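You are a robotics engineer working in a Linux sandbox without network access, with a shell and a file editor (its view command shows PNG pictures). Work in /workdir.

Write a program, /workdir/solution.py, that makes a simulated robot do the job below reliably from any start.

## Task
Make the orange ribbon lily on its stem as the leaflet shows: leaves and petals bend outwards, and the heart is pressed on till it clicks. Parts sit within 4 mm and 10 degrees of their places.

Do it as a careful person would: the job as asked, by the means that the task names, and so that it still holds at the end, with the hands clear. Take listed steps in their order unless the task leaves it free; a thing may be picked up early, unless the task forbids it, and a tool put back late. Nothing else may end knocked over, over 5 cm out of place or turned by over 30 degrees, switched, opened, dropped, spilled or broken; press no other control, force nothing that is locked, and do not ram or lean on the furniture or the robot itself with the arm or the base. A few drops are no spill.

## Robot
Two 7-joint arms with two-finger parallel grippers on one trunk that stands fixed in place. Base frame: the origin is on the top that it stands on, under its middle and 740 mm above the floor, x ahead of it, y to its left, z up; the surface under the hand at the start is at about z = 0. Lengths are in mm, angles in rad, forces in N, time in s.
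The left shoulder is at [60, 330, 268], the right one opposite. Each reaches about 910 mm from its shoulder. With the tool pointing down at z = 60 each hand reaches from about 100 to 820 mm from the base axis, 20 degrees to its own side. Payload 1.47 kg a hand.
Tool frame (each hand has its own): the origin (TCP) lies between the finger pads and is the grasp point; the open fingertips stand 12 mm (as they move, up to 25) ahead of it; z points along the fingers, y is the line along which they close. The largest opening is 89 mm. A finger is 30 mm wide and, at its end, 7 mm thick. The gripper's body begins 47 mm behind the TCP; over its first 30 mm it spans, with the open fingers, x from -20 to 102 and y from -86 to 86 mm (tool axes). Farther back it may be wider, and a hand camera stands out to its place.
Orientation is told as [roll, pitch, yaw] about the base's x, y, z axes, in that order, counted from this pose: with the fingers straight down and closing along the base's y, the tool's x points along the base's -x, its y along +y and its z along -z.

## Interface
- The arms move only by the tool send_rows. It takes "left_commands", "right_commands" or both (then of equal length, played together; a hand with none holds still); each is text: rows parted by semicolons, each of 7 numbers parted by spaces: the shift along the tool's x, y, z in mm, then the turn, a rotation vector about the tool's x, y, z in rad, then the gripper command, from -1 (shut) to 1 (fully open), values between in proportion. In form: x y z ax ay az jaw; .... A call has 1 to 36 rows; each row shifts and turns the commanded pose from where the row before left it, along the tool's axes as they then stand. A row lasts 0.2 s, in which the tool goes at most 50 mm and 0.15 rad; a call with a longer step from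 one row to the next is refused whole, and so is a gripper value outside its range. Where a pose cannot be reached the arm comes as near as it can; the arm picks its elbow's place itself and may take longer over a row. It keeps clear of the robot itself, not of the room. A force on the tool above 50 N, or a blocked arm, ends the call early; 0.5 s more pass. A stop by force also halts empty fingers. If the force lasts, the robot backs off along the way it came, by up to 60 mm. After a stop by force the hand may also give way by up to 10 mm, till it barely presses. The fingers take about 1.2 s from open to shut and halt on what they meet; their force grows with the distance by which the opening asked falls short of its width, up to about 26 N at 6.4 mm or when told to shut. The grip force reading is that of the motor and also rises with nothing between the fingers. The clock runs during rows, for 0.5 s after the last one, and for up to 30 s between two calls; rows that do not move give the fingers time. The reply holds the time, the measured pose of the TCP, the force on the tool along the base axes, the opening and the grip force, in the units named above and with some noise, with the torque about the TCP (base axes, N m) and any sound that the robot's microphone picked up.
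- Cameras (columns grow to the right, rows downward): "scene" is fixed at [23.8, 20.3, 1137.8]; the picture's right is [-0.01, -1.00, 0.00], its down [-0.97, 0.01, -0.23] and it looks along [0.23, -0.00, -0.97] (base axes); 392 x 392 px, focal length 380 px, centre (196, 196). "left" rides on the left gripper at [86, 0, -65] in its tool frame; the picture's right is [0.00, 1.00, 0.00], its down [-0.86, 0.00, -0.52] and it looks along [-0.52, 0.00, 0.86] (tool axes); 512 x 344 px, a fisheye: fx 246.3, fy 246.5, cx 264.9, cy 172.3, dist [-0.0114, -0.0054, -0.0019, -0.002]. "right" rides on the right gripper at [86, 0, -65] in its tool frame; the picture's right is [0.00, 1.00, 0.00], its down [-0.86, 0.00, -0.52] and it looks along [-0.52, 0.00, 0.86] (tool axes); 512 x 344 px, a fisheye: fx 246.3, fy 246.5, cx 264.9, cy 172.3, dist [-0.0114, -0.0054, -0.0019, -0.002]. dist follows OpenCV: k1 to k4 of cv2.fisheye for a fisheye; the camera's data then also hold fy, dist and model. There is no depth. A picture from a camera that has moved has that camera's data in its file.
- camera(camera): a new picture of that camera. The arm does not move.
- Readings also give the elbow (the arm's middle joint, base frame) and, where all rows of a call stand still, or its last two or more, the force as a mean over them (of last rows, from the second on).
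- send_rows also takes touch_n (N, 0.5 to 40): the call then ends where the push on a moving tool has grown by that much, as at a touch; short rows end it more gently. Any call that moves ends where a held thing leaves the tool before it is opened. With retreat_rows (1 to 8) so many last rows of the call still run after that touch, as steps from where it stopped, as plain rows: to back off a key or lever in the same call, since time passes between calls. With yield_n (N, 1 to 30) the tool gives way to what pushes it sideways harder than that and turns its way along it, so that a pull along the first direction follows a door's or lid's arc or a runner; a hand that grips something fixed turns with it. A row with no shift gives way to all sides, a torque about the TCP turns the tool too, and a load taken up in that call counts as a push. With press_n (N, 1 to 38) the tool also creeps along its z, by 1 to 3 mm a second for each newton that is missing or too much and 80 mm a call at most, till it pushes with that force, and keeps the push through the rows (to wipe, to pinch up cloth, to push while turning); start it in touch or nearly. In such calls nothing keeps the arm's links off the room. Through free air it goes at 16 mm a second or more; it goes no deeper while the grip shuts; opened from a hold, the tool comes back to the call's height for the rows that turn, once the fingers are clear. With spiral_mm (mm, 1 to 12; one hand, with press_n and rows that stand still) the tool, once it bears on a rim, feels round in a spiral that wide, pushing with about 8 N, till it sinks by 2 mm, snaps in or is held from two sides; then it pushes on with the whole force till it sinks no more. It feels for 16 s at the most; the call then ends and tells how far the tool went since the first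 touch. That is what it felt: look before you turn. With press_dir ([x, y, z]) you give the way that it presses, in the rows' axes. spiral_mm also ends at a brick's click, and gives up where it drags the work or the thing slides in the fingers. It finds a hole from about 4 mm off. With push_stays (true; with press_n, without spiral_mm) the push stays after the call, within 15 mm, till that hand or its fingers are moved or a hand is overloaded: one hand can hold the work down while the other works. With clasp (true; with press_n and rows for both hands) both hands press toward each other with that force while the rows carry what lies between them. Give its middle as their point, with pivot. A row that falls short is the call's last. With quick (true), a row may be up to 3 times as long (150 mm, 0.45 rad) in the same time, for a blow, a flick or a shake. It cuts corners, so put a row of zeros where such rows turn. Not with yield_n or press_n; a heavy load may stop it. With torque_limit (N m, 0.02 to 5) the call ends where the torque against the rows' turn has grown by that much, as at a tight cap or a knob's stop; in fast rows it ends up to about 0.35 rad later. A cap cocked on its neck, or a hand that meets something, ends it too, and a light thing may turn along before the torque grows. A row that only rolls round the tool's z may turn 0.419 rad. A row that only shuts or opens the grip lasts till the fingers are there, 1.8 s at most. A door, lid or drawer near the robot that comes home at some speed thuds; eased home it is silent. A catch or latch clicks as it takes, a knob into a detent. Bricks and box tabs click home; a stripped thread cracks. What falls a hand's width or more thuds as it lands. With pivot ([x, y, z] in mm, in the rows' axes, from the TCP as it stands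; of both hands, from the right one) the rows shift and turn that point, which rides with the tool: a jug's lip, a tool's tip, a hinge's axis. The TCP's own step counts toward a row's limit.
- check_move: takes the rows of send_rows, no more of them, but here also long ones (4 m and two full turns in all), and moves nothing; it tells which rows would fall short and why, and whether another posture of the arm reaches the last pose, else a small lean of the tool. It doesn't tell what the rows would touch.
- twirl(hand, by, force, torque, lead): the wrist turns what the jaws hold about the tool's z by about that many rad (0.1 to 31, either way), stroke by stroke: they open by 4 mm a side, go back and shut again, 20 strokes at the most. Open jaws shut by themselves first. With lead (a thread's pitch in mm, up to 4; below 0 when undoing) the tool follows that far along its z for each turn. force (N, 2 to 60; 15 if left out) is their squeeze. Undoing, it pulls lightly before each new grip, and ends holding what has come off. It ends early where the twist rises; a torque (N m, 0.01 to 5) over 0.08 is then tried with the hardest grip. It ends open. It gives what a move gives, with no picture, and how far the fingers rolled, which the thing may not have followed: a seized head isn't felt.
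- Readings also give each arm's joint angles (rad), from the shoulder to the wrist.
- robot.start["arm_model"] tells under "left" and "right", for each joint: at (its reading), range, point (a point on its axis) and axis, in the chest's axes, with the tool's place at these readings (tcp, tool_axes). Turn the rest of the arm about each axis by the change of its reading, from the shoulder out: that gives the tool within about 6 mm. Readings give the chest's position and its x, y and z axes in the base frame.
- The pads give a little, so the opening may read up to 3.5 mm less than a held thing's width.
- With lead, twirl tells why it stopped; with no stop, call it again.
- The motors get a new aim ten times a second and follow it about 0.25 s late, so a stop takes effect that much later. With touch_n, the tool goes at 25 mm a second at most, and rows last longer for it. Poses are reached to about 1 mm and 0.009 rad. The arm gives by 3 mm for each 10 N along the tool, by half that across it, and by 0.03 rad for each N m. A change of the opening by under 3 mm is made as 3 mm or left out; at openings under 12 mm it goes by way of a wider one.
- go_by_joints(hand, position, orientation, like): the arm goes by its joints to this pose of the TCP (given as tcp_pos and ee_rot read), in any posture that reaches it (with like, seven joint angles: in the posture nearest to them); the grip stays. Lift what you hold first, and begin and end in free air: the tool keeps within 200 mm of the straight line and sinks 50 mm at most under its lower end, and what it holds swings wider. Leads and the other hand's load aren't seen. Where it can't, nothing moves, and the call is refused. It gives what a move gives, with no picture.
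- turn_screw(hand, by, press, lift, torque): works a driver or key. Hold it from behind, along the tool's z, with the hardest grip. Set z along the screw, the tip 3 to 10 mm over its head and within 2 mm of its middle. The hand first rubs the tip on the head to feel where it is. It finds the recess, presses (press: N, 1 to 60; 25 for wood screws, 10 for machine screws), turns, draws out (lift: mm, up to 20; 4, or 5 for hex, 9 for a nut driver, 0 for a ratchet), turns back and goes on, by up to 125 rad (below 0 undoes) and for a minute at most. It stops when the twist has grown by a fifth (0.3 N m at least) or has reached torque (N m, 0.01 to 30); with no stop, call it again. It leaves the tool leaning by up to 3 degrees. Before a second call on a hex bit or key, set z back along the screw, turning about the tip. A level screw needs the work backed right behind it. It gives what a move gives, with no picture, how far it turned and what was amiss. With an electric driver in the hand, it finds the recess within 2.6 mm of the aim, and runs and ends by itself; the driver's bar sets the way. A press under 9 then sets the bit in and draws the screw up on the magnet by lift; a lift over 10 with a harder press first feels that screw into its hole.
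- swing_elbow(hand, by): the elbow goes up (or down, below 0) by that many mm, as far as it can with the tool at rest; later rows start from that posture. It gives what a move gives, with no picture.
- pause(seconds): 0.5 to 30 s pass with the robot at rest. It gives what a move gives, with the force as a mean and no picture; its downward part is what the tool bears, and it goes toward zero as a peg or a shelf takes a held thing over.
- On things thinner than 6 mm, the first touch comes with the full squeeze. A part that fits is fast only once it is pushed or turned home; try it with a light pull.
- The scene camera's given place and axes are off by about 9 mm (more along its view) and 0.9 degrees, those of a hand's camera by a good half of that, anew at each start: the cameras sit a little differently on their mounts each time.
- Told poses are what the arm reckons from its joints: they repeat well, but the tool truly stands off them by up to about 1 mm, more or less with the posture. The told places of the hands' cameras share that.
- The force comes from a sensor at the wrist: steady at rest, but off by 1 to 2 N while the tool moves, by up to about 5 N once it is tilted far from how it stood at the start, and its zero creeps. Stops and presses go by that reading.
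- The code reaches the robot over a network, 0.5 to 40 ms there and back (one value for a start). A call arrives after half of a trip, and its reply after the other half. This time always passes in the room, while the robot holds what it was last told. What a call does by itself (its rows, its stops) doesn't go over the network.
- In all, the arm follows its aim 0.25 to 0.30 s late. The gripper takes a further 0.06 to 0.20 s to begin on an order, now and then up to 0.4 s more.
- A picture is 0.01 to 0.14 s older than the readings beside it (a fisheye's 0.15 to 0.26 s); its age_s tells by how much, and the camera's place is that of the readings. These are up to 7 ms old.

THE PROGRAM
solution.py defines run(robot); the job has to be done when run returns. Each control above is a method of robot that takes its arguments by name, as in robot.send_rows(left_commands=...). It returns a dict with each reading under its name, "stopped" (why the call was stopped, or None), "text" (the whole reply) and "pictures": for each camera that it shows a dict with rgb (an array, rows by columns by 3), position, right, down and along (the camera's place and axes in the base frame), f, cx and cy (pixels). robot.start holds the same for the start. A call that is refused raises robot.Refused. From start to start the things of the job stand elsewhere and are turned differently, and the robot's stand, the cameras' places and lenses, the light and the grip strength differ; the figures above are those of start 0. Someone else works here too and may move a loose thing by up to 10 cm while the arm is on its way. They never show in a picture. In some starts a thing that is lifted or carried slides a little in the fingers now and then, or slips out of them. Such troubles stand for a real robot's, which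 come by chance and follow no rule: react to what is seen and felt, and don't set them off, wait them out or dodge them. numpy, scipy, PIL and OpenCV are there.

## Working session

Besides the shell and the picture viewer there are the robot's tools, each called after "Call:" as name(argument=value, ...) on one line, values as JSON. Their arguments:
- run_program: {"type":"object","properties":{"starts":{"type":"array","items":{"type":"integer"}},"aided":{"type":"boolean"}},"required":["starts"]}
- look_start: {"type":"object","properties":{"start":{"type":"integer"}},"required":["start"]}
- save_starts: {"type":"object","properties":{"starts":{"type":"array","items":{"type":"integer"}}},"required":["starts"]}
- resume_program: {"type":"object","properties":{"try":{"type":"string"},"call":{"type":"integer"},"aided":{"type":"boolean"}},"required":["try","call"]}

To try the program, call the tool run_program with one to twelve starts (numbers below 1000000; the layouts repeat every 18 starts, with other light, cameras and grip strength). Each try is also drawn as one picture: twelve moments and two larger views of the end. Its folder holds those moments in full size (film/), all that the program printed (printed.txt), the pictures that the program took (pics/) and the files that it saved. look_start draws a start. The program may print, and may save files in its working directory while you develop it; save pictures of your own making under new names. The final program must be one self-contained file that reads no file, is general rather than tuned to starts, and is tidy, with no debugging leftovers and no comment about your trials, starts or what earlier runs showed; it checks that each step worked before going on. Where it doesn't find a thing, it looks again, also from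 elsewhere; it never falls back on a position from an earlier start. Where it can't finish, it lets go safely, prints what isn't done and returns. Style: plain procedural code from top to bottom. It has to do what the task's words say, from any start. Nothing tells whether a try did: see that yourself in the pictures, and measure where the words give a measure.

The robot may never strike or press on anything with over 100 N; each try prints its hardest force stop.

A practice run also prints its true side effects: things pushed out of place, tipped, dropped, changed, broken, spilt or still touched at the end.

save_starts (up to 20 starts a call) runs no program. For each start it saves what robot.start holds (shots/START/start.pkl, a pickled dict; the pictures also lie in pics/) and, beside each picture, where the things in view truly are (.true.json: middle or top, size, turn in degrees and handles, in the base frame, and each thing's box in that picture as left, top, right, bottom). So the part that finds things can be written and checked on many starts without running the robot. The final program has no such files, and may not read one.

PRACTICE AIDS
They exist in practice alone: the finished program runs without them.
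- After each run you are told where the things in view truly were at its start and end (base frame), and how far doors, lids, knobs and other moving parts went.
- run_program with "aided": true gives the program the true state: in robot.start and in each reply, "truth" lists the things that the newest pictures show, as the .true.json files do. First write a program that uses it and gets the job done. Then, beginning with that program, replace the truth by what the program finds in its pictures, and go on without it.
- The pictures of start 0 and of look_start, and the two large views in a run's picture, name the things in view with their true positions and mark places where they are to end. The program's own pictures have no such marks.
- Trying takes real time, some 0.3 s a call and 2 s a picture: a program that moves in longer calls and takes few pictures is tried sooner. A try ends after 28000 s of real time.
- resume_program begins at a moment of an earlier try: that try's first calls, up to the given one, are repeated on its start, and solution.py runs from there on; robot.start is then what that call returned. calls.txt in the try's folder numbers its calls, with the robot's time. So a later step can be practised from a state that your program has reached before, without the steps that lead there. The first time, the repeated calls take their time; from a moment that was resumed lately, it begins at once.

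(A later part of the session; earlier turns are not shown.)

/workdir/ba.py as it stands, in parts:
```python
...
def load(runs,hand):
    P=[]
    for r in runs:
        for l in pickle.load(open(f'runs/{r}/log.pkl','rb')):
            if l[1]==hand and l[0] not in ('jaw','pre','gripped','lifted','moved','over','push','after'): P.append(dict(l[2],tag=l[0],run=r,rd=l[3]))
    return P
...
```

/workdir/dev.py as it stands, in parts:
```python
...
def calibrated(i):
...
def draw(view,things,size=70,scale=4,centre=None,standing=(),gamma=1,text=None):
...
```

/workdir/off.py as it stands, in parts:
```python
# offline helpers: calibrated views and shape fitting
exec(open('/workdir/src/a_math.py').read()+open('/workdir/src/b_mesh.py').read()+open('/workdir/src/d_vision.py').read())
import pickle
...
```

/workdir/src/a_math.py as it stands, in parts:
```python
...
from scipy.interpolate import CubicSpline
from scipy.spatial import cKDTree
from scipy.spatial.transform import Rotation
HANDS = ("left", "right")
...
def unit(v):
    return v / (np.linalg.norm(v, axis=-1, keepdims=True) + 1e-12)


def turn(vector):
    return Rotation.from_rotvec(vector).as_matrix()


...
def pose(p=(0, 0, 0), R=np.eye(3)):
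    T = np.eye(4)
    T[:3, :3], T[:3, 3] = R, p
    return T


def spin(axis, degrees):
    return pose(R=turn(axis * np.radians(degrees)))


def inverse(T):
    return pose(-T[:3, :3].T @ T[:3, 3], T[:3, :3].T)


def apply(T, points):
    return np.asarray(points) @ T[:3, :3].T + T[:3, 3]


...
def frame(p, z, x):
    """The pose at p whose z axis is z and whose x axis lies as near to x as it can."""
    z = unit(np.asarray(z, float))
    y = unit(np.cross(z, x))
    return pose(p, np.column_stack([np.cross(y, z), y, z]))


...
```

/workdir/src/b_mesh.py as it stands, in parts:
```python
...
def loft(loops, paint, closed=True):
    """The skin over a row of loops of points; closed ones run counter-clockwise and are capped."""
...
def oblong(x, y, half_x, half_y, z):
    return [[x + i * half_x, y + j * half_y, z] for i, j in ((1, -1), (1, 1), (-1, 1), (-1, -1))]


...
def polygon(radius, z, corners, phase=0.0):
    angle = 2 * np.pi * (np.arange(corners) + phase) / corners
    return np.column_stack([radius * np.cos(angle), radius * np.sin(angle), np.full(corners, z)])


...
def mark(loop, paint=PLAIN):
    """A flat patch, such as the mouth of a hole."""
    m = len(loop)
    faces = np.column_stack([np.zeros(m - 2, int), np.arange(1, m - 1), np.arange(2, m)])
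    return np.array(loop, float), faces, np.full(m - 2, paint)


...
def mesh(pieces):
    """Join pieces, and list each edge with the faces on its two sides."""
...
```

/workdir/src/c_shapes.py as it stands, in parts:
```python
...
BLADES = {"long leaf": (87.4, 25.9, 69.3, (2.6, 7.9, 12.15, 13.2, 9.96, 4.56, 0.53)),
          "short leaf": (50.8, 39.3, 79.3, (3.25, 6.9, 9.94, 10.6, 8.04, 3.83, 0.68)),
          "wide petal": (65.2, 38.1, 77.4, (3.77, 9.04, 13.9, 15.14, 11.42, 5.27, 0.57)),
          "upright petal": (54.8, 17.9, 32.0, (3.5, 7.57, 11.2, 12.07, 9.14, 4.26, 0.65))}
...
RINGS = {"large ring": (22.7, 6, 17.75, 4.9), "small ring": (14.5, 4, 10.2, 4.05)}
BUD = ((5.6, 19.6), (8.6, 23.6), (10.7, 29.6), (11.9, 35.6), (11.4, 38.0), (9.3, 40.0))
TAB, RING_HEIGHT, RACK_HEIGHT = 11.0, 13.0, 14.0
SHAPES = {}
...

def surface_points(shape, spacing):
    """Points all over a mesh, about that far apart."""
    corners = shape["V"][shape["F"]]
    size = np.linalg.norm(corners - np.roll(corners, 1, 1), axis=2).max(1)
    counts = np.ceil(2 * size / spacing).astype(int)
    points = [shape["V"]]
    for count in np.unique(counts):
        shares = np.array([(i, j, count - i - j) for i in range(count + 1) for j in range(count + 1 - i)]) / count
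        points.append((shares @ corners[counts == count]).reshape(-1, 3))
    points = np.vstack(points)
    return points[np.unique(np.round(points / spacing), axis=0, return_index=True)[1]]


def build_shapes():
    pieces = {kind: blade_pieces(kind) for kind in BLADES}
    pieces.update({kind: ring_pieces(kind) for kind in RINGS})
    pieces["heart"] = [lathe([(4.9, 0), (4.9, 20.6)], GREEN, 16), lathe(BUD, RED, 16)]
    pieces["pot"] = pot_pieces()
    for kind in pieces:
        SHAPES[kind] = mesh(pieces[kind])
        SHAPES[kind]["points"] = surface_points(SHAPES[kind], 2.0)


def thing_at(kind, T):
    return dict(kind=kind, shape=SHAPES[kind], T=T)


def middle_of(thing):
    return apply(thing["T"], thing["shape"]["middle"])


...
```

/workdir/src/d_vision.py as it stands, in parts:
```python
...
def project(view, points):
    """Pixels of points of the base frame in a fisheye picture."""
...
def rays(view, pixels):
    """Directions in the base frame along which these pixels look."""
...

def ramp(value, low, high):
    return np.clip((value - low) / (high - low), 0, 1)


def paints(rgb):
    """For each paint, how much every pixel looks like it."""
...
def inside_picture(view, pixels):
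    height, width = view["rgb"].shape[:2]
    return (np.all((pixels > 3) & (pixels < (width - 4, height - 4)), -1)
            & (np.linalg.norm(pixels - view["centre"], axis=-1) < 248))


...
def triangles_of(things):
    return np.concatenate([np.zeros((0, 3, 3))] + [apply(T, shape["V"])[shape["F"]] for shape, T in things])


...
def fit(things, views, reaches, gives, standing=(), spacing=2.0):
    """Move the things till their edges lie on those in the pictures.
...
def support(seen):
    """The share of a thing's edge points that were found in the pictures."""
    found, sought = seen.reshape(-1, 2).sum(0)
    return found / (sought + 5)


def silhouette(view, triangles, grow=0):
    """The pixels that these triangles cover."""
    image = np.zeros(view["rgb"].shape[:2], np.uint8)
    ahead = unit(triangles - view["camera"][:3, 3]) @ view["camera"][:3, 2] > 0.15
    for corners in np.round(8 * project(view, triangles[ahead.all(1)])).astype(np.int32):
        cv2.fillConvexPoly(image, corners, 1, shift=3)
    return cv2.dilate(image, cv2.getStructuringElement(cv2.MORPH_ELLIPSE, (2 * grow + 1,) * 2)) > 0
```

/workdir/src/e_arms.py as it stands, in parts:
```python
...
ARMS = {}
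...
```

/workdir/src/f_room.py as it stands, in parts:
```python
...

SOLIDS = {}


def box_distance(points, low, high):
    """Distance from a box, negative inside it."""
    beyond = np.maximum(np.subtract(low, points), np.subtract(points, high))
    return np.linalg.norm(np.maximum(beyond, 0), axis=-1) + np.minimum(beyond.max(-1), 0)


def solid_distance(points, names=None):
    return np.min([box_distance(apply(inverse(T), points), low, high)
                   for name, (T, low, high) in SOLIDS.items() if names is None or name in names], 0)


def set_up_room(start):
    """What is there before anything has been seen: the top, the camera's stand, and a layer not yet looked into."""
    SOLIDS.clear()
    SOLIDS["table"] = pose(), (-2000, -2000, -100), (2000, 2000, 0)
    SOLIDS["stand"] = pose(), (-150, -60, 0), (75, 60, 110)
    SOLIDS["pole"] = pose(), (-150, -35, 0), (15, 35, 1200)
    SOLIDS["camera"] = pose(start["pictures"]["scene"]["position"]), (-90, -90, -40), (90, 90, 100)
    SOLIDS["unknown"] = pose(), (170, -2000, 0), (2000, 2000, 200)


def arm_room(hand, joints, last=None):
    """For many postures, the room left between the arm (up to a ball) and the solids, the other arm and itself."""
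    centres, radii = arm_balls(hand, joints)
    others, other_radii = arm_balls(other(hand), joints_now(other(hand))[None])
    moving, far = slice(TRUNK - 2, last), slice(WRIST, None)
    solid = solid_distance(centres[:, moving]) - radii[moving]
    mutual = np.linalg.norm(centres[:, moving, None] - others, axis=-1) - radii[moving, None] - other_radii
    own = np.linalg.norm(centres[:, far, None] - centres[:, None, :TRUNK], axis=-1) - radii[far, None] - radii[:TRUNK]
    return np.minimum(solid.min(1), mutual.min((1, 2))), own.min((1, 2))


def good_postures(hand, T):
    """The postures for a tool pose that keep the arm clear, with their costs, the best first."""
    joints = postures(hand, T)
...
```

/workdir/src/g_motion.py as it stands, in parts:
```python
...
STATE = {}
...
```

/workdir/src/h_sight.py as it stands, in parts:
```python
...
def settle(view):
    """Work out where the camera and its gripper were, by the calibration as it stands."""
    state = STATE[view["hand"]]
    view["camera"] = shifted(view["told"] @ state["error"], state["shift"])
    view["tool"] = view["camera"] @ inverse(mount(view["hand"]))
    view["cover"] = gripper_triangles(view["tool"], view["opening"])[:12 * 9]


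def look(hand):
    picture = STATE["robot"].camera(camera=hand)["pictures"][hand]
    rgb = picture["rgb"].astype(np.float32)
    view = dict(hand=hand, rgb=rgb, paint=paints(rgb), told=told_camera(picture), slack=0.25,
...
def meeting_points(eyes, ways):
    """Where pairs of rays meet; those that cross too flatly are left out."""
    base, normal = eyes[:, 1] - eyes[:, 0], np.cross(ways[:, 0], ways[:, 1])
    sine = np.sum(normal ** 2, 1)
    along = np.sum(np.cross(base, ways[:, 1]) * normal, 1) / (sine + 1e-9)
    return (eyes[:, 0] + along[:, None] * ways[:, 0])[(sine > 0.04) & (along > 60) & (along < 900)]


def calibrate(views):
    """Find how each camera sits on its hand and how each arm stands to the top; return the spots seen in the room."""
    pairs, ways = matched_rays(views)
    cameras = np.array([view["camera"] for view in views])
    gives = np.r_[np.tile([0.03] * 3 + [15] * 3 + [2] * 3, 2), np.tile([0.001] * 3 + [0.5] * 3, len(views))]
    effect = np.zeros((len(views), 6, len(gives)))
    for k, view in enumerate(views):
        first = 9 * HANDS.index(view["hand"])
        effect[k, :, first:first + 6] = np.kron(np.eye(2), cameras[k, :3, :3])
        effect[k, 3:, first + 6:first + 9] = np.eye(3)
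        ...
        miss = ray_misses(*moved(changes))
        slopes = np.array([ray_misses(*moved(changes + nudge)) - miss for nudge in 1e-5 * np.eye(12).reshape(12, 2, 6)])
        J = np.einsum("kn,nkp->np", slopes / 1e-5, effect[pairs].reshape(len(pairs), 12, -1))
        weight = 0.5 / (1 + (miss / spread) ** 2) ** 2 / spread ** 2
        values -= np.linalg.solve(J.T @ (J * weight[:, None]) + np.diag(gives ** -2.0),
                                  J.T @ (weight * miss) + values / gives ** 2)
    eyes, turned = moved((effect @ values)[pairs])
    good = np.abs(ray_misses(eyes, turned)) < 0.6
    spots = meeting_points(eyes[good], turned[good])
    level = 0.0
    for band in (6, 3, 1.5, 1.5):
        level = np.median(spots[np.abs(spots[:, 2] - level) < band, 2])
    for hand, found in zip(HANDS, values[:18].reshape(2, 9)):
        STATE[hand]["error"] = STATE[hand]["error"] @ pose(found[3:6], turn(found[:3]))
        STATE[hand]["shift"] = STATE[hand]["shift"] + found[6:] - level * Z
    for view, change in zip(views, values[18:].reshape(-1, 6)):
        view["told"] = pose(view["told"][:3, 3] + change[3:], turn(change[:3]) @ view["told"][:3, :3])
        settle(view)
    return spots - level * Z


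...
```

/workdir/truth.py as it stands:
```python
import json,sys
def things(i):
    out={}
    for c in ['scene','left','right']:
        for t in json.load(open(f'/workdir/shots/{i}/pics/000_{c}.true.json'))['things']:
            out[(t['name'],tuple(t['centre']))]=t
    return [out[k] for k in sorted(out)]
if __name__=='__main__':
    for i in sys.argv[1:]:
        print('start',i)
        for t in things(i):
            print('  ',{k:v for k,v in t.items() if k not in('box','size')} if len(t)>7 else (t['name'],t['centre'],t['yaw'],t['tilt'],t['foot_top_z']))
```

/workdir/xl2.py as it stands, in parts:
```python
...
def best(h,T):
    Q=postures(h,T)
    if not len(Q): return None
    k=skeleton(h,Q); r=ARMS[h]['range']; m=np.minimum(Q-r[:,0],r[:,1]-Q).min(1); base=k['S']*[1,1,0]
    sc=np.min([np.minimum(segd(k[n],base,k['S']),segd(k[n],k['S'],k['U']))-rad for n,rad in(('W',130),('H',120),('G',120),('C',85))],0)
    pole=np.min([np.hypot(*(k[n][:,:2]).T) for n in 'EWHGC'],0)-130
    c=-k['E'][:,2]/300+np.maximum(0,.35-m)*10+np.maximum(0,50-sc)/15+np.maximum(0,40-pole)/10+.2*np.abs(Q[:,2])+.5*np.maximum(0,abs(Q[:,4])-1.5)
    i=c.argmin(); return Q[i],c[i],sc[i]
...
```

View /workdir/v/a.png

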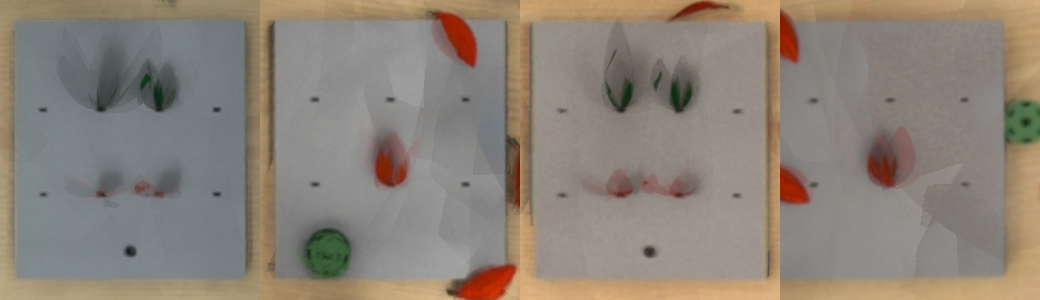

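```bash
cd /workdir; python - <<'E'
s=open('/workdir/src/c_shapes.py').read()
s=s.replace('''TAB, RING_HEIGHT,''','''RACK_SLOTS = {"wide rack": [(x, y) for x in (-35, 50) for y in (-75, 0, 75)],
              "mixed rack": [(x, y) for x in (-45, 40) for y in (-87, -29, 29, 87)]}
RACK_HALF, RACK_HOLE = (128.0, 115.0), (-102, 0)
TAB, RING_HEIGHT,''')
s=s.replace('''def surface_points(''','''def rack_pieces(kind):
    top = RACK_HEIGHT + 0.05
    pieces = [loft([oblong(0, 0, *RACK_HALF, z) for z in (0, RACK_HEIGHT)], PLAIN)]
    pieces += [mark(oblong(x, y, 1.9, 3.9, top)) for x, y in RACK_SLOTS[kind]]
    return pieces + [mark(polygon(5.8, top, 16) + (*RACK_HOLE, 0))] * (kind == "mixed rack")


def patches(shape, count=64):
    """A mesh cut down to a few spots of equal area, with their normals and paints."""
    corners = shape["V"][shape["F"]]
    area = np.linalg.norm(np.cross(corners[:, 1] - corners[:, 0], corners[:, 2] - corners[:, 0]), axis=1) / 2
    area *= shape["paint"] != PLAIN
    face = np.searchsorted(np.cumsum(area), (np.arange(count) + 0.5) / count * area.sum())
    shares = np.random.default_rng(0).dirichlet((2, 2, 2), count)
    sheet = np.isin(face, np.flatnonzero(shape["sheet"]))
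    return dict(points=np.einsum("nk,nkd->nd", shares, corners[face]), paint=shape["paint"][face],
                normal=shape["normal"][face] * np.where(sheet, 1, 0.5)[:, None] * area.sum() / count)


def surface_points(''')
s=s.replace('''    for kind in pieces:
        SHAPES[kind] = mesh(pieces[kind])
        SHAPES[kind]["points"] = surface_points(SHAPES[kind], 2.0)
''','''    pieces.update({kind: rack_pieces(kind) for kind in RACK_SLOTS})
    for kind in pieces:
        shape = SHAPES[kind] = mesh(pieces[kind])
        if kind not in RACK_SLOTS:
            shape["sheet"] = np.arange(len(shape["F"])) < len(pieces[kind][0][1]) * (kind in BLADES)
            shape["points"], shape["patches"] = surface_points(shape, 2.0), patches(shape)
''')
open('/workdir/src/c_shapes.py','w').write(s)
s=open('/workdir/src/h_sight.py').read()
s=s.replace('''[:12 * 9]


def look''','''[:12 * 9]
    rows, columns = np.indices(view["rgb"].shape[:2])
    view["open"] = inside_picture(view, np.dstack([columns, rows])) & ~silhouette(view, view["cover"], 2)


def look''')
open('/workdir/src/h_sight.py','w').write(s)
s=open('/workdir/src/d_vision.py').read()
s=s.replace('''def ramp(''','''def pixel_index(view, points):
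    """Row and column of the pixels that show these points; points out of the picture land on its border."""
    height, width = view["rgb"].shape[:2]
    pixels = np.clip(project(view, points) + 0.5, 0, (width - 1, height - 1)).astype(int)
    return pixels[..., 1], pixels[..., 0]


def ramp(''')
open('/workdir/src/d_vision.py','w').write(s)
E
cat > src/i_find.py <<'E'


# ---------------------------------------------------------------- finding things

THINGS = []
FREE = (20, 20, 20, 10, 10, 10)
FLAT = (0.1, 0.1, 10, 10, 10, 0.5)


def agreement(views, masks, points, within=520):
    """For each point, the share of the views that show it in which it lies on their mask."""
    hits, shown = np.zeros(points.shape[:-1]), np.zeros(points.shape[:-1])
    for view, mask in zip(views, masks):
        index = pixel_index(view, points)
        clear = view["open"][index] & (np.linalg.norm(points - view["camera"][:3, 3], axis=-1) < within)
        hits += clear * mask[index]
        shown += clear
    return hits / np.maximum(shown, 2)


def level_grid(height, step):
    return np.dstack(np.broadcast_arrays(np.arange(-40, 900, step)[:, None], np.arange(-900, 900, step), float(height)))


def best_views(views, point, count):
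    """The nearest views that show the point freely."""
    around = point + 12 * np.vstack([np.eye(3), -np.eye(3)])
    showing = [view for view in views if view["open"][pixel_index(view, around)].all()]
    return sorted(showing, key=lambda view: np.linalg.norm(view["camera"][:3, 3] - point))[:count]


def channels(view):
    return cv2.GaussianBlur(view["rgb"], (0, 0), 1).transpose(2, 0, 1)


def best_fit(candidates, views, reaches, give, standing=()):
    """Fit each candidate, and return the one whose edges are found best."""
    for thing in candidates:
        seen = fit([thing], views, reaches, [give], standing)
        thing["support"], thing["merit"] = support(seen), 1.5 * seen[..., 0].sum() - 0.5 * seen[..., 1].sum()
    return max(candidates, key=lambda thing: thing["merit"])


def find_pot(views):
    grid = level_grid(41, 4)
    soil = agreement(views, [(g > r - 4) & (b < 0.8 * g) & (g < 150) for r, g, b in map(channels, views)], grid)
    disc = cv2.getStructuringElement(cv2.MORPH_ELLIPSE, (27, 27)).astype(float)
    filled = cv2.filter2D(soil, -1, disc / disc.sum())
    centre = grid.reshape(-1, 3)[filled.argmax()]
    views = best_views(views, centre + 20 * Z, 6)
    if filled.max() < 0.5 or len(views) < 2:
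        return None
    pot = best_fit([thing_at("pot", pose(centre * (1, 1, 0)))], views, (8, 5, 3), (0.1, 0.1, 0.1, 10, 10, 0.5))
    sockets = np.array([(x, y, 0) for x in (-2.5, 0, 2.5) for y in (-5, 0, 5)])
    sockets = np.vstack([sockets + p for p in ((21, 0, 52), (-21, 0, 52), (0, 8, 84), (0, -8, 84))])
    turned = np.array([apply(pot["T"] @ spin(Z, yaw), sockets) for yaw in range(180)])
    yaw = agreement(views, [view["paint"][..., GREEN] for view in views], turned).mean(1).argmax()
    pot = best_fit([thing_at("pot", pot["T"] @ spin(Z, yaw + more)) for more in (-8, 0, 8)], views, (3, 2, 2, 1.5), FLAT)
    return pot if pot["support"] > 0.4 else None


def find_racks(views):
    step = 3
    grid = level_grid(RACK_HEIGHT, step)
    masks = [(np.abs(r - b) < 0.17 * g) & (g > 70) & (g < 190) for r, g, b in map(channels, views)]
    grey = agreement(views, masks, grid) - 2 * agreement(views, [wooden(view) for view in views], grid)
    wood = agreement(views, [wooden(view) for view in views], grid)
    offsets = np.dstack(np.meshgrid(*[np.arange(-195, 196, step)] * 2, 0, indexing="ij")).reshape(131, 131, 3)
    scores, yaws = [], np.arange(-45, 45, 3)
    for yaw in yaws:
        beyond = (np.abs(apply(spin(Z, -yaw), offsets)[..., :2]) - RACK_HALF).max(2)
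        top, border = beyond < 0, (beyond > 8) & (beyond < 25)
        scores.append(cv2.filter2D(grey, -1, top / top.sum()) + cv2.filter2D(wood, -1, border / border.sum()))
    scores, racks = np.array(scores), []
    while len(racks) < 2 and scores.max() > 1.1:
        k, row, column = np.unravel_index(scores.argmax(), scores.shape)
        centre = grid[row, column] * (1, 1, 0)
        scores[:, np.linalg.norm(grid - centre, axis=2) < 220] = 0
        near = best_views(views, centre, 7)
        T = best_fit([thing_at("wide rack", pose(centre) @ spin(Z, yaws[k]))], near, (8, 5, 3, 2), FLAT)["T"]
        candidates = [thing_at(kind, T @ spin(Z, yaw)) for kind in RACK_SLOTS for yaw in (0, 180)]
        racks.append(best_fit(candidates, near, (2, 1.5), FLAT))
    return racks


def wooden(view):
    r, g, b = channels(view)
    return (r > 120) & (b < 0.8 * r) & (b > 0.45 * r) & (g > 0.76 * r) & (g < 0.94 * r)
E
cat > t.py <<'E'
from dev import *
ims=[]
for i in range(18):
    V,spots=calibrated(i); t=time.time(); p=find_pot(V); t1=time.time(); R=find_racks(V); tp=[t for t in truth(i) if 'pot' in t['name']][0]
    yaw=lambda T: np.degrees(np.arctan2(T[1,0],T[0,0]))
    print(i,round(t1-t,1),round(time.time()-t1,1),p['T'][:3,3]-np.r_[tp['centre'][:2],0],round((yaw(p['T'])-tp['yaw']+90)%180-90,1),round(p['support'],2),*[(r['kind'][:3],r['T'][:3,3],round(yaw(r['T']),1).item(),round(r['support'],2).item()) for r in R])
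    if i==2:
        for r in R:
            v=best_views(V,r['T'][:3,3],2)
            for w in v: ims.append(draw(w,[r],125,2.6))
sheet(ims,'v/a.png',2)
E
python t.py | sed 's/array//g'
```

```text
0 0.8 2.3 [-0.1   0.03 -0.14] -0.8 0.75 ('mix', ([ 307.21, -199.46,   -0.38]), 0.1, 0.73) ('wid', ([295.52, 313.73,   0.04]), 9.1, 0.74)
1 0.9 2.3 [ 0.71 -0.04  0.52] 0.8 0.69 ('wid', ([355.62, 240.19,   1.02]), -0.0, 0.63) ('mix', ([ 357.7 , -300.51,   -0.23]), -0.1, 0.7)
2 1.0 2.4 [1.23 0.05 0.25] 0.9 0.73 ('mix', ([ 331.76, -135.04,   -0.18]), 2.8, 0.74) ('wid', ([356.15, 389.81,   0.23]), -0.1, 0.74)
3 1.0 2.4 [-1.21  0.35 -0.03] -0.0 0.8 ('mix', ([ 355.17, -199.84,   -0.62]), 0.0, 0.71) ('wid', ([313.69, 365.55,  -0.33]), -8.3, 0.73)
4 0.8 2.7 [0.11 0.6  1.19] 0.7 0.82 ('mix', ([358.08, -49.41,   0.2 ]), 0.1, 0.71) ('wid', ([354.73, 491.76,   1.09]), 0.1, 0.68)
5 1.0 2.6 [ 0.26  1.23 -0.9 ] -0.2 0.71 ('wid', ([355.06, 391.2 ,  -0.76]), 0.0, 0.71) ('mix', ([ 356.22, -148.95,   -1.1 ]), -0.0, 0.74)
6 1.0 2.4 [-0.22  0.39 -1.63] -0.5 0.77 ('mix', ([ 354.17, -349.81,   -1.31]), -0.0, 0.76) ('wid', ([354.49, 189.38,  -1.08]), 0.1, 0.74)
7 1.0 2.3 [-0.19 -0.29  0.66] -0.0 0.81 ('wid', ([368.54, 398.12,  -0.11]), 0.9, 0.7) ('mix', ([ 350.46, -153.14,   -0.08]), 0.7, 0.74)
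8 0.9 2.5 [ 0.96 -0.25 -2.34] 0.3 0.78 ('mix', ([ 337.4 , -181.77,   -0.57]), -0.9, 0.69) ('wid', ([338.2 , 324.77,  -0.95]), -1.6, 0.73)
9 1.0 2.5 [-0.52  0.2  -1.38] -0.3 0.77 ('mix', ([ 353.99, -149.49,   -1.73]), 0.0, 0.78) ('wid', ([353.48, 390.2 ,  -1.28]), -0.0, 0.75)
10 1.0 2.5 [-0.67  0.64 -0.14] 0.2 0.77 ('wid', ([354.13, 290.36,  -0.1 ]), -0.0, 0.66) ('mix', ([ 352.96, -249.83,   -0.53]), 0.0, 0.71)
11 1.0 2.6 [0.56 0.2  0.83] 1.1 0.71 ('mix', ([ 344.47, -163.32,    0.68]), 0.9, 0.72) ('wid', ([355.54, 409.43,   0.78]), -0.1, 0.66)
12 0.9 2.4 [1.24 0.83 0.07] -0.5 0.74 ('wid', ([355.01, 391.17,  -0.14]), 0.1, 0.73) ('mix', ([ 355.47, -167.31,   -0.29]), 0.2, 0.7)
13 0.9 2.4 [ 0.44  0.87 -1.46] -0.8 0.69 ('mix', ([ 351.03, -358.06,   -1.68]), 0.6, 0.77) ('wid', ([330.4 , 227.55,  -0.11]), -8.0, 0.66)
14 0.9 2.4 [ 0.05 -0.22 -0.23] 0.1 0.69 ('mix', ([ 354.37, -250.16,   -0.01]), -0.0, 0.74) ('wid', ([355.47, 289.46,  -0.08]), -0.1, 0.66)
15 0.9 2.4 [ 0.55 -0.68 -0.32] 0.2 0.68 ('mix', ([ 356.87, -200.54,   -0.68]), -0.1, 0.69) ('wid', ([355.33, 338.9 ,  -0.29]), -0.1, 0.73)
16 0.8 2.5 [ 0.1  -0.13 -0.21] -0.2 0.69 ('mix', ([ 305.7 , -199.72,   -0.09]), -0.1, 0.76) ('wid', ([305.39, 340.55,  -0.47]), -0.0, 0.69)
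17 1.0 2.7 [0.75 0.46 0.25] 0.5 0.75 ('mix', ([ 356.88, -249.37,   -0.45]), -0.0, 0.76) ('wid', ([354.95, 289.94,   0.37]), -0.0, 0.7)
```

View /workdir/v/a.png

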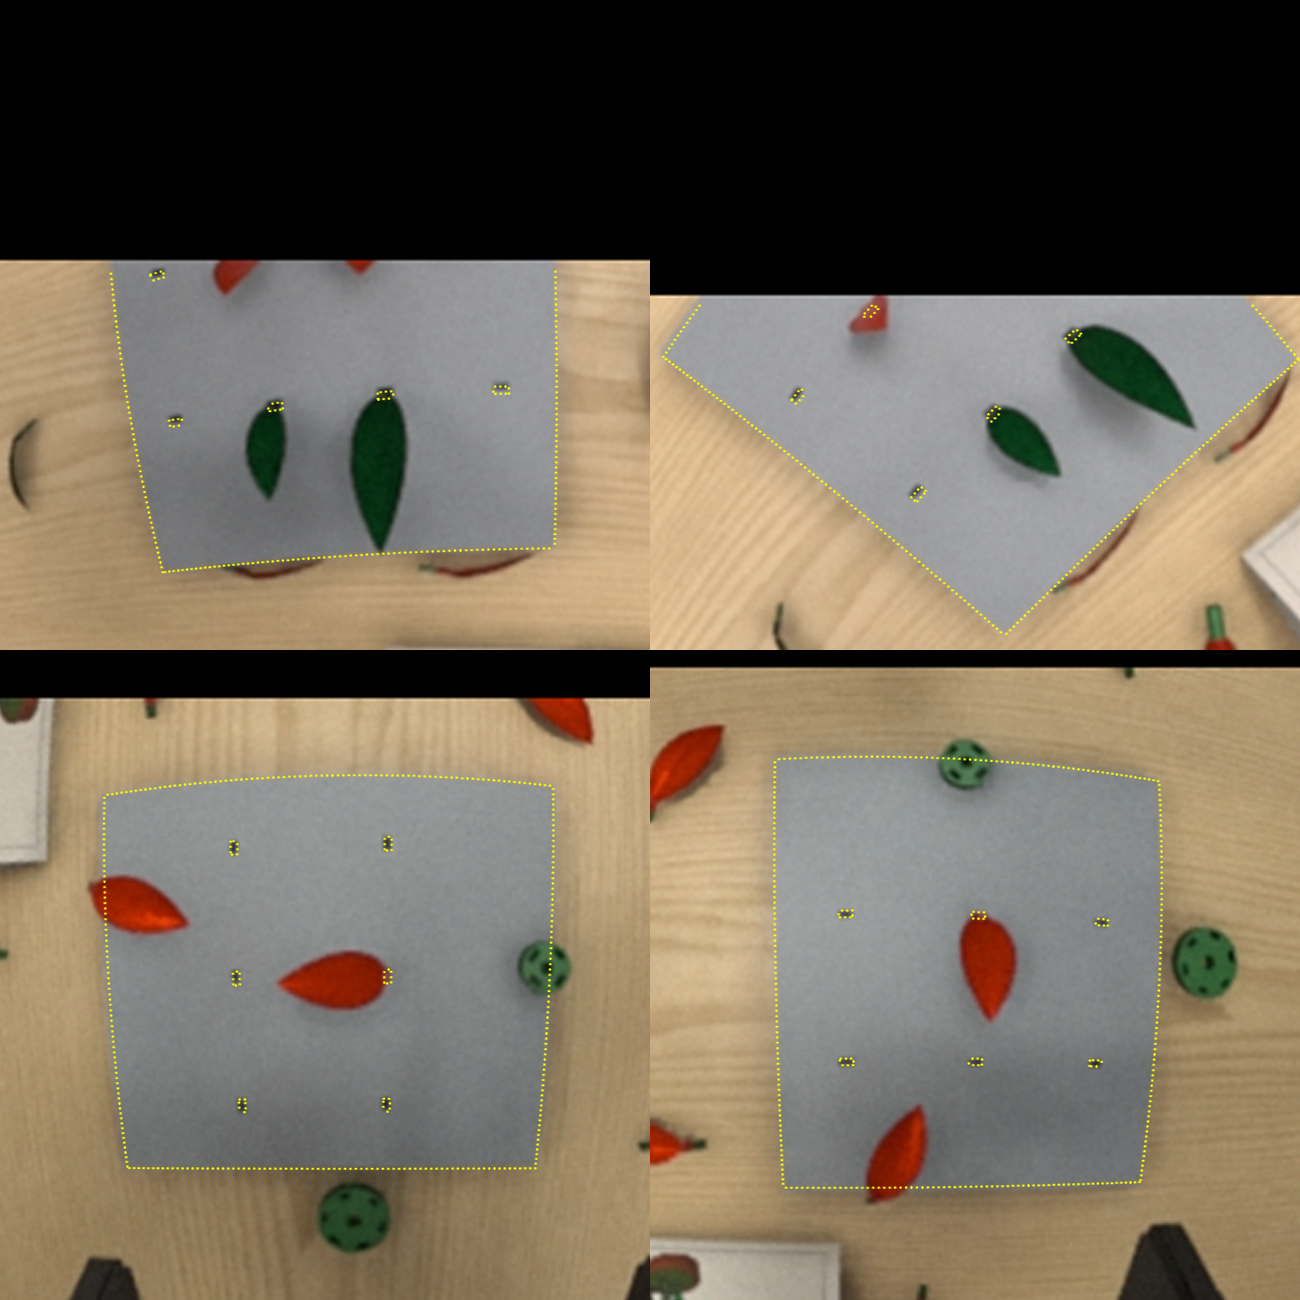

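```bash
cd /workdir; python - <<'E'
s=open('/workdir/src/h_sight.py').read()
s=s.replace('''    spots = meeting_points(eyes[good], turned[good])
    level = 0.0
    for band in (6, 3, 1.5, 1.5):
        level = np.median(spots[np.abs(spots[:, 2] - level) < band, 2])
''','').replace(' + found[6:] - level * Z',' + found[6:]').replace('return spots - level * Z','return meeting_points(eyes[good], turned[good])').replace('stands to the top','stands to the other')
open('/workdir/src/h_sight.py','w').write(s)
s=open('/workdir/src/i_find.py').read()
s=s.replace('FLAT = (0.1, 0.1, 10, 10, 10, 0.5)','FLAT = (0.03, 0.03, 10, 10, 10, 2)').replace('(0.1, 0.1, 0.1, 10, 10, 0.5)','(0.03, 0.03, 0.03, 10, 10, 2)')
s=s.replace('''    grey = agreement(views, masks, grid) - 2 * agreement(views, [wooden(view) for view in views], grid)
    wood = agreement(views, [wooden(view) for view in views], grid)
''','''    wood = agreement(views, [wooden(view) for view in views], grid)
    grey = agreement(views, masks, grid) - 2 * wood
''')
s+='''

def find_furniture(views, spots):
    """Mark the wall, the leaflet and other clutter as solids."""
    grid = level_grid(0, 10)
    wood = agreement(views, [wooden(view) for view in views], grid, 700) > 0.5
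    SOLIDS["wall"] = pose(), (grid[wood.sum(1) > 15][-1, 0, 0] + 5, -2000, -100), (2000, 2000, 2000), 0
    spots = spots[(spots[:, 2] > 18) & (spots[:, 2] < 330) & (solid_distance(spots, ["wall"]) > 10) & (spots[:, 0] > -40)]
    for thing in THINGS:
        spots = spots[np.linalg.norm((spots - thing["T"][:3, 3])[:, :2], axis=1) > (90 if thing["kind"] == "pot" else 160)]
    ahead = spots[np.abs(spots[:, 1]) < 500]
    trios = ahead[np.random.default_rng(0).integers(len(ahead), size=(200, 3))]
    normals = unit(np.cross(trios[:, 1] - trios[:, 0], trios[:, 2] - trios[:, 0]))
    on = (np.abs(np.sum((ahead - trios[:, :1]) * normals[:, None], 2)) < 3) & normals.any(1)[:, None]
    printed = ahead[on[on.sum(1).argmax()]]
    normal = np.linalg.svd(printed - printed.mean(0), full_matrices=False)[2][2]
    board = frame(printed.mean(0), normal * np.sign(normal[2]), Z)
    plane = np.dstack(np.broadcast_arrays(np.arange(-300, 300, 3)[:, None], np.arange(-400, 400, 3), 0.0))
    paper = agreement(views, [~wooden(view) for view in views], apply(board, plane), 700) > 0.8
    foot = np.abs(apply(board, plane)[:, 133, 2] - 12).argmin()
    runs = ndimage.label(paper[foot])[0]
    across = np.r_[plane[0, runs == runs[133], 1] * (runs[133] > 0), apply(inverse(board), printed)[:, 1]]
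    top = np.percentile(apply(inverse(board), printed)[:, 0], 99) + 35
    SOLIDS["leaflet"] = board, (-300, across.min() - 5, -250), (top, across.max() + 5, 3), 0
    spots = spots[(solid_distance(spots, ["leaflet"]) > 15) & (solid_distance(spots, FIXED) > 30)]
    spots = spots[cKDTree(spots).query_ball_point(spots, 40, return_length=True) > 3]
    while len(spots):
        heap = np.linalg.norm((spots - spots[0])[:, :2], axis=1) < 120
        SOLIDS[f"clutter {len(spots)}"] = pose(), spots[heap].min(0) * (1, 1, 0) - 55, spots[heap].max(0) + (55, 55, 35), 0
        spots = spots[~heap]


def painted_cells(views, paint, low, high, size=4):
    """The middles of the cells of space within a box that have this paint in nearly all views."""
    masks = [cv2.dilate(view["paint"][..., paint], np.ones((3, 3))) > 0.5 for view in views]
    cells = []
    for view in views:
        eye = view["camera"][:3, 3]
        mask = (view["paint"][..., paint] > 0.5) & view["open"]
        ways = rays(view, np.argwhere(mask)[::2, ::-1])
        points = (eye + ways * np.arange(60, 520, size)[:, None, None]).reshape(-1, 3)
        inside = np.round(points[box_distance(points, low, high) < 0] / size).astype(int) + 500
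        cells.append(np.unique(np.ravel_multi_index(inside.T, (1000,) * 3)))
    cells, counts = np.unique(np.concatenate(cells), return_counts=True)
    points = (np.column_stack(np.unravel_index(cells[counts > 1], (1000,) * 3)) - 500.0) * size
    dark = [mask | (view["rgb"].max(2) < 95) for mask, view in zip(masks, views)]
    return points[(agreement(views, masks, points) > 0.55) & (agreement(views, dark, points) > 0.72)]


def unexplained(points, things):
    for thing in things:
        if "points" in thing["shape"] and len(points):
            distance = cKDTree(apply(thing["T"], thing["shape"]["points"])).query(points, distance_upper_bound=9)[0]
            points = points[distance > 9]
    return points


def coverage(shape, views, maps, centres, turns):
    """For many poses of a mesh, the area in pixels that has its paint in the pictures, less the area that hasn't."""
    spots = shape["patches"]
    points = centres[:, None] + (spots["points"] - shape["middle"]) @ turns.transpose(0, 2, 1)
    normals = spots["normal"] @ turns.transpose(0, 2, 1)
    total = 0
    for view, image in zip(views, maps):
        sight = centres.mean(0) - view["camera"][:3, 3]
        area = np.abs(normals @ unit(sight)) * (view["focal"][0] / np.linalg.norm(sight)) ** 2
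        total = total + np.sum(area * image[(*pixel_index(view, points), spots["paint"])], 1)
    return total


def guesses(kind, views, centre, maps, count):
    """Distinct poses of a part near a point that cover its paint in the pictures well, with their coverage."""
    shape, generator = SHAPES[kind], np.random.default_rng(0)
    turns = Rotation.random(1500 if kind in BLADES else 300, random_state=0).as_matrix()
    score = coverage(shape, views, maps[0], np.tile(centre, (len(turns), 1)), turns)
    chosen = []
    for k in np.argsort(-score)[:200]:
        if len(chosen) < 14 and all(differ(kind, turns[k], turns[j]) > 30 for j in chosen):
            chosen.append(k)
    turns, centres, rows = turns[chosen], np.tile(centre, (len(chosen), 1)), np.arange(len(chosen))
    for level, spread in ((0, 5), (0, 4), (0, 3), (1, 2), (1, 1.5), (1, 1), (1, 0.7)):
        nudges = generator.normal(0, spread, (len(chosen), 30, 6)) * (np.arange(30) > 0)[:, None]
        centres = centres[:, None] + nudges[..., :3]
        turns = turn(0.035 * nudges[..., 3:].reshape(-1, 3)).reshape(-1, 30, 3, 3) @ turns[:, None]
        score = coverage(shape, views, maps[level], centres.reshape(-1, 3), turns.reshape(-1, 3, 3)).reshape(-1, 30)
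        best = score.argmax(1)
        centres, turns, score = centres[rows, best], turns[rows, best], score[rows, best]
    chosen = []
    for k in np.argsort(-score):
        if len(chosen) < count and all(differ(kind, turns[k], turns[j]) > 25 for j in chosen):
            chosen.append(k)
    return [(score[k], thing_at(kind, pose(centres[k], turns[k]) @ pose(-shape["middle"]))) for k in chosen]


def differ(kind, A, B):
    """The angle in degrees between two turns of a part; for round parts only their axes count."""
    cosine = (np.trace(A.T @ B) - 1) / 2 if kind in BLADES else A[:, 2] @ B[:, 2]
    return np.degrees(np.arccos(np.clip(cosine, -1, 1)))


def neighbours(point, *but):
    return [thing for thing in THINGS if np.linalg.norm(middle_of(thing) - point) < 260
            and not any(thing is skipped for skipped in but)]


def identify(views, centre, kinds, standing):
    """The part of one of these kinds that the pictures show near a point, or None."""
    views = best_views(views, centre, 6)
    if len(views) < 2 or not kinds:
        return None
    known = triangles_of([(thing["shape"], thing["T"]) for thing in standing if thing["kind"] not in RACK_SLOTS])
    maps = [[], []]
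    for view in views:
        image = (2 * view["paint"][..., :3] - 1) * (view["open"] & ~silhouette(view, known, 1))[..., None]
        image[..., GREEN] = np.maximum(image[..., GREEN], (0.6 * view["paint"][..., BLACK] - 1 + ramp(view["rgb"].max(2), 120, 90) * 0.6) * np.abs(image[..., GREEN]))
        scale = view["focal"][0] / np.linalg.norm(centre - view["camera"][:3, 3])
        for level, blur in zip(maps, (2.5, 0.8)):
            level.append(cv2.GaussianBlur(image + 0.4 * (blur > 1), (0, 0), blur * scale))
    ranked = sorted((guess for kind in kinds for guess in guesses(kind, views, centre, maps, 4)), key=lambda g: -g[0])
    candidates = [thing for score, thing in ranked[:5] if score > 0.5 * ranked[0][0]]
    if not candidates:
        return None
    best = best_fit(candidates, views, (5, 3, 2, 2), FREE, standing)
    if best["kind"] in RINGS:
        flip = pose(RING_HEIGHT * Z) @ spin(X, 180)
        period = 360 / RINGS[best["kind"]][1]
        candidates = [thing_at(best["kind"], best["T"] @ way @ spin(Z, period * k / 5))
                      for way in (pose(), flip) for k in range(5)]
        best = best_fit(candidates, views, (3, 2, 2), FREE, standing)
    return best_fit([best], views, (2, 1.5), FREE, standing)


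def find_parts(views, wanted, low, high):
    """Add to the known things those parts on the list that the views show within a box; return them."""
    found, wanted = [], list(wanted)
    for paint in (RED, GREEN):
        points = unexplained(painted_cells(views, paint, low, high), THINGS)
        points = points[solid_distance(points, [name for name in SOLIDS if name not in ("table", "unknown")]) > 4]
        while len(points) > 5:
            tree = cKDTree(points)
            centre = points[tree.query_ball_point(points, 14, return_length=True).argmax()]
            near = points[tree.query_ball_point(centre, 60)]
            links = cKDTree(near).sparse_distance_matrix(cKDTree(near), 7.5)
            groups = connected_components(links, directed=False)[1]
            heap = near[groups == groups[np.linalg.norm(near - centre, axis=1).argmin()]]
            kinds = [kind for kind in dict.fromkeys(wanted) if SHAPES[kind]["colour"] == paint]
            part = identify(views, heap.mean(0), kinds, neighbours(centre)) if len(heap) > 5 else None
            if DEBUG: print('   heap', paint, len(heap), heap.mean(0), part and (part['kind'], round(part['support'], 2), round(part['merit']), middle_of(part)))
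            if part and part["support"] > 0.5:
                THINGS.append(part)
                found.append(part)
                wanted.remove(part["kind"])
                heap = heap[np.linalg.norm(heap - centre, axis=1) < 8]
                points = unexplained(points, [part])
            points = points[cKDTree(heap).query(points)[0] > 1]
    return found
'''
open('/workdir/src/i_find.py','w').write(s)
s=open('/workdir/src/c_shapes.py').read()
s=s.replace('''patches(shape)
''','''patches(shape)
            shape["colour"] = np.bincount(shape["patches"]["paint"]).argmax()
''')
open('/workdir/src/c_shapes.py','w').write(s)
s=open('/workdir/src/a_math.py').read()
s=s.replace('from scipy.spatial import cKDTree','from scipy.sparse.csgraph import connected_components\nfrom scipy.spatial import cKDTree')
open('/workdir/src/a_math.py','w').write(s)
s=open('/workdir/src/f_room.py').read()
a=s.index('def solid_distance'); b=s.index('def arm_room')
s=s[:a]+'''def solid_distance(points, names=None):
    """Distance from the nearest solid. Solids are boxes, or upright cylinders round a box where they have a radius."""
    nearest = np.full(points.shape[:-1], np.inf)
    for name in SOLIDS if names is None else names:
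        T, low, high, radius = SOLIDS[name]
        local = apply(inverse(T), points)
        if radius:
            flat = box_distance(local[..., :2], low[:2], high[:2])
            local, low, high = np.stack([flat, local[..., 2]], -1), (-1000, low[2]), (radius, high[2])
        nearest = np.minimum(nearest, box_distance(local, low, high))
    return nearest


def set_up_room(start):
    """What is there before anything has been seen: the top, the robot's mounts, and a layer not yet looked into."""
    SOLIDS.clear()
    SOLIDS["table"] = pose(), (-2000, -2000, -100), (2000, 2000, 0), 0
    SOLIDS["stand"] = pose(), (-100, 0, 0), (0, 0, 110), 60
    SOLIDS["pole"] = pose(), (-150, -35, 0), (15, 35, 1200), 0
    SOLIDS["camera"] = pose(start["pictures"]["scene"]["position"]), (-90, -90, -40), (90, 90, 100), 0
    for hand in HANDS:
        foot = pose(ARMS[hand]["point"][1] * (1, 1, 0))
        SOLIDS[f"{hand} flange"] = foot, (0, 0, 0), (0, 0, 14), 65
        SOLIDS[f"{hand} foot"] = foot, (0, 0, 0), (0, 0, 150), 48
    SOLIDS["unknown"] = pose(), (170, -2000, 0), (2000, 2000, 200), 0


'''+s[b:]
s=s.replace('SOLIDS = {}\n','SOLIDS = {}\nFIXED = ("stand", "pole", "camera", "left flange", "left foot", "right flange", "right foot")\n')
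open('/workdir/src/f_room.py','w').write(s)
E
rm cache/*; cat >> dev.py <<'E'
DEBUG=False
PARTS=['long leaf']*2+['short leaf']*2+['large ring','small ring']+['wide petal']*6+['upright petal']*4+['heart']
def scene(i):
    V,spots=calibrated(i); f=f'/workdir/cache/sc{i}.pkl'; THINGS.clear()
    if not os.path.exists(f):
        T=[find_pot(V)]+find_racks(V); pickle.dump([(t['kind'],t['T']) for t in T],open(f,'wb'))
    THINGS.extend(thing_at(*t) for t in pickle.load(open(f,'rb')))
    level=np.mean([t['T'][2,3] for t in THINGS])
    for h in HANDS: STATE[h]['shift']=STATE[h]['shift']-level*Z
    for t in THINGS: t['T'][2,3]-=level
    for v in V: settle(v)
    find_furniture(V,spots-level*Z)
    return V
NAME={'long':'long leaf','shor':'short leaf','larg':'large ring','smal':'small ring','wide':'wide petal','upri':'upright petal','flow':'pot'}
def compare(i):
    bad=[]
    for t in truth(i):
        k=NAME.get(t['name'][:4],'heart'); c=[p for p in THINGS if p['kind']==k]
        if not c: bad.append(('missing',k,t['centre'])); continue
        p=min(c,key=lambda p:np.linalg.norm(middle_of(p)-t['centre'])); R=p['T'][:3,:3]
        d=np.linalg.norm(middle_of(p)-t['centre']); tilt=np.degrees(np.arccos(R[2,2])); yaw=np.degrees(np.arctan2(R[1,0],R[0,0])); per=360 if k in BLADES else {'pot':180,'large ring':60,'small ring':90}.get(k,.1)
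        dy=(yaw-t['yaw']-45*(k=='small ring')+per/2)%per-per/2
        if d>4 or abs(tilt-t['tilt'])>5 or abs(dy)>5: bad.append((k,t['centre'],round(d,1).item(),t['tilt'],round(tilt),round(dy),round(p.get('support',1),2)))
    return bad
E
cat > t.py <<'E'
import dev
from dev import *
dev.DEBUG=True
for i in (0,):
    V=scene(i); t=time.time(); print({k:(np.round(v[1]),np.round(v[2])) for k,v in SOLIDS.items() if k not in FIXED})
    F=find_parts(V,PARTS,(0,-800,0),(800,800,70)); print(i,len(F),time.time()-t,compare(i))
E
python t.py | sed 's/array//g;s/np.float64//g'
```

```text
{'table': (([-2000, -2000,  -100]), ([2000, 2000,    0])), 'unknown': (([  170, -2000,     0]), ([2000, 2000,  200])), 'wall': (([  685., -2000.,  -100.]), ([2000, 2000, 2000])), 'leaflet': (([-300., -186., -250.]), ([190., 238.,   3.])), 'clutter 69': (([  77., -770.,  -55.]), ([ 307., -554.,  114.])), 'clutter 31': (([ -88., -665.,  -55.]), ([ 125., -531.,   67.])), 'clutter 17': (([ 367., -855.,  -55.]), ([ 537., -688.,  243.]))}
   heap 1 768 [179.56 197.05  18.63] ('wide petal', (0.92), 252, ([177.4, 200.7,   5.4]))
   heap 1 704 [353.93 494.93  15.95] ('wide petal', (0.94), 346, ([357.66, 496.43,   0.56]))
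   heap 1 569 [139.52 474.    15.14] ('wide petal', (0.86), 204, ([135.02, 472.45,  -0.68]))
   heap 1 592 [284.03 312.61  37.78] ('wide petal', (0.95), 276, ([287.85, 312.56,  28.75]))
   heap 1 589 [418.44 264.24  19.24] ('wide petal', (0.89), 328, ([414.73, 270.83,   8.67]))
   heap 1 370 [288.05 179.1   11.63] ('wide petal', (0.85), 306, ([288.17, 187.73,   2.  ]))
   heap 1 266 [357.89 -24.6    9.41] ('upright petal', (0.94), 328, ([355.54, -30.28,   2.18]))
   heap 1 165 [274.21 -34.72  12.56] ('heart', (0.89), 191, ([284.64, -33.06,   7.82]))
   heap 1 210 [352.23 493.75  29.49] None
   heap 1 191 [184.86 195.5   34.26] None
   heap 1 319 [487.3  -59.32  56.8 ] ('upright petal', (0.31), -12, ([494.3, -65. ,  49.5]))
   heap 1 140 [145.97 474.23  28.49] None
   heap 1 157 [175.41 196.28   3.75] None
   heap 1 147 [ 92.76 -93.28  11.4 ] ('upright petal', (0.9), 220, ([ 81.72, -97.43,   1.65]))
   heap 1 131 [283.33 314.75  24.95] ('upright petal', (0.93), 95, ([287.54, 313.33,  34.66]))
   heap 1 103 [417.05 261.86  35.18] None
   heap 1 88 [359.36 498.     1.64] None
   heap 1 97 [420.91 265.03   3.92] None
   heap 1 59 [288.34 311.8   57.42] ('upright petal', (0.93), 95, ([287.5 , 313.35,  34.64]))
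   heap 1 57 [140.   477.89   1.4 ] None
   heap 1 49 [358.04 -20.49  19.02] None
   heap 1 75 [282.56 314.29  22.72] None
   heap 1 33 [104.24 -89.94  24.24] None
   heap 1 43 [288.28 311.63  57.12] None
   heap 1 25 [ 275.2  -227.2    55.36] None
   heap 1 19 [289.26 185.68   1.26] None
   heap 1 2 [294. 176.  24.] None
   heap 1 3 [ 272. -168.   48.] None
   heap 1 7 [295.43 181.14  31.43] None
   heap 1 4 [278. -41.  30.] None
   heap 1 3 [272.   174.67  30.67] None
   heap 1 3 [ 277.33 -169.33   57.33] None
   heap 1 1 [304. 176.  20.] None
   heap 1 3 [350.67 464.    57.33] None
   heap 1 2 [264. 296.   2.] None
   heap 1 2 [ 268. -170.   40.] None
   heap 2 1413 [186.37 359.73  23.  ] ('large ring', (0.85), 492, ([186.19, 358.81,  19.19]))
   heap 2 285 [129.78   0.6   13.36] ('small ring', (0.83), 282, ([127.03,   0.21,   4.87]))
   heap 2 541 [ 370.17 -172.81   45.47] ('long leaf', (0.95), 353, ([ 377.46, -170.52,   40.35]))
   heap 2 351 [194.46 364.11  43.37] None
   heap 2 463 [ 366.03 -225.16   28.03] ('short leaf', (0.91), 226, ([ 367.24, -228.37,   24.71]))
   heap 2 1042 [  50.61 -694.72   23.58] ('long leaf', (0.43), 30, ([  55.77, -698.23,   15.2 ]))
   heap 2 278 [284.07  69.84  22.37] None
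   heap 2 180 [ 368.62 -220.98   13.07] None
   heap 2 237 [ 502.58 -236.52    9.25] ('long leaf', (0.5), 114, ([ 504.29, -248.38,   -2.31]))
   heap 2 157 [284.92  59.44  60.48] None
   heap 2 157 [ 372.92 -177.78   33.63] None
   heap 2 85 [ 310.78 -424.47    8.71] ('short leaf', (0.84), 256, ([ 301.38, -428.92,    1.64]))
   heap 2 66 [291.58 104.    63.45] None
   heap 2 56 [136.5    2.57  25.79] None
   heap 2 121 [174.78 354.28   0.99] None
   heap 2 42 [ 364.76 -225.05   50.76] None
   heap 2 19 [ 365.89 -169.05   64.  ] None
   heap 2 17 [  56.71 -692.     64.  ] ('long leaf', (0.26), -15, ([  71.49, -691.65,   34.95]))
   heap 2 2 [272.  42.  30.] None
   heap 2 2 [280.  44.  30.] None
   heap 2 1 [288.  40.  12.] None
   heap 2 2 [490. 146.  64.] None
0 16 18.149904012680054 [('long leaf', [501.0, -248.0, 2.0], 150.8, 70, 2, 56, (0.95)), ('upright petal', [273.0, -229.0, 38.0], 218.1, 3, 75, -18, (0.94)), ('upright petal', [273.0, -171.0, 38.0], 167.0, 3, 75, -18, (0.94)), ('wide petal', [140.0, 474.0, 1.0], 5.5, 44, 25, -180, (0.86))]
```

```bash
cd /workdir; cat > t.py <<'E'
from dev import *
V=scene(0); ims=[]
for c in ((273,-229,40),(501,-248,8),(140,474,10)):
    W=best_views(V,np.array(c,float),8)
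    a=[draw(v,[],36,2.3,c) for v in W]; b=[draw(dict(v,rgb=255*np.dstack([v['paint'][...,k] for k in(1,2,3)])),[],36,2.3,c) for v in W]
    ims+=a+[a[0]*0]*(8-len(a))+b+[a[0]*0]*(8-len(a))
sheet(ims,'v/a.png',8)
E
python t.py
```

```text
(no output)
```

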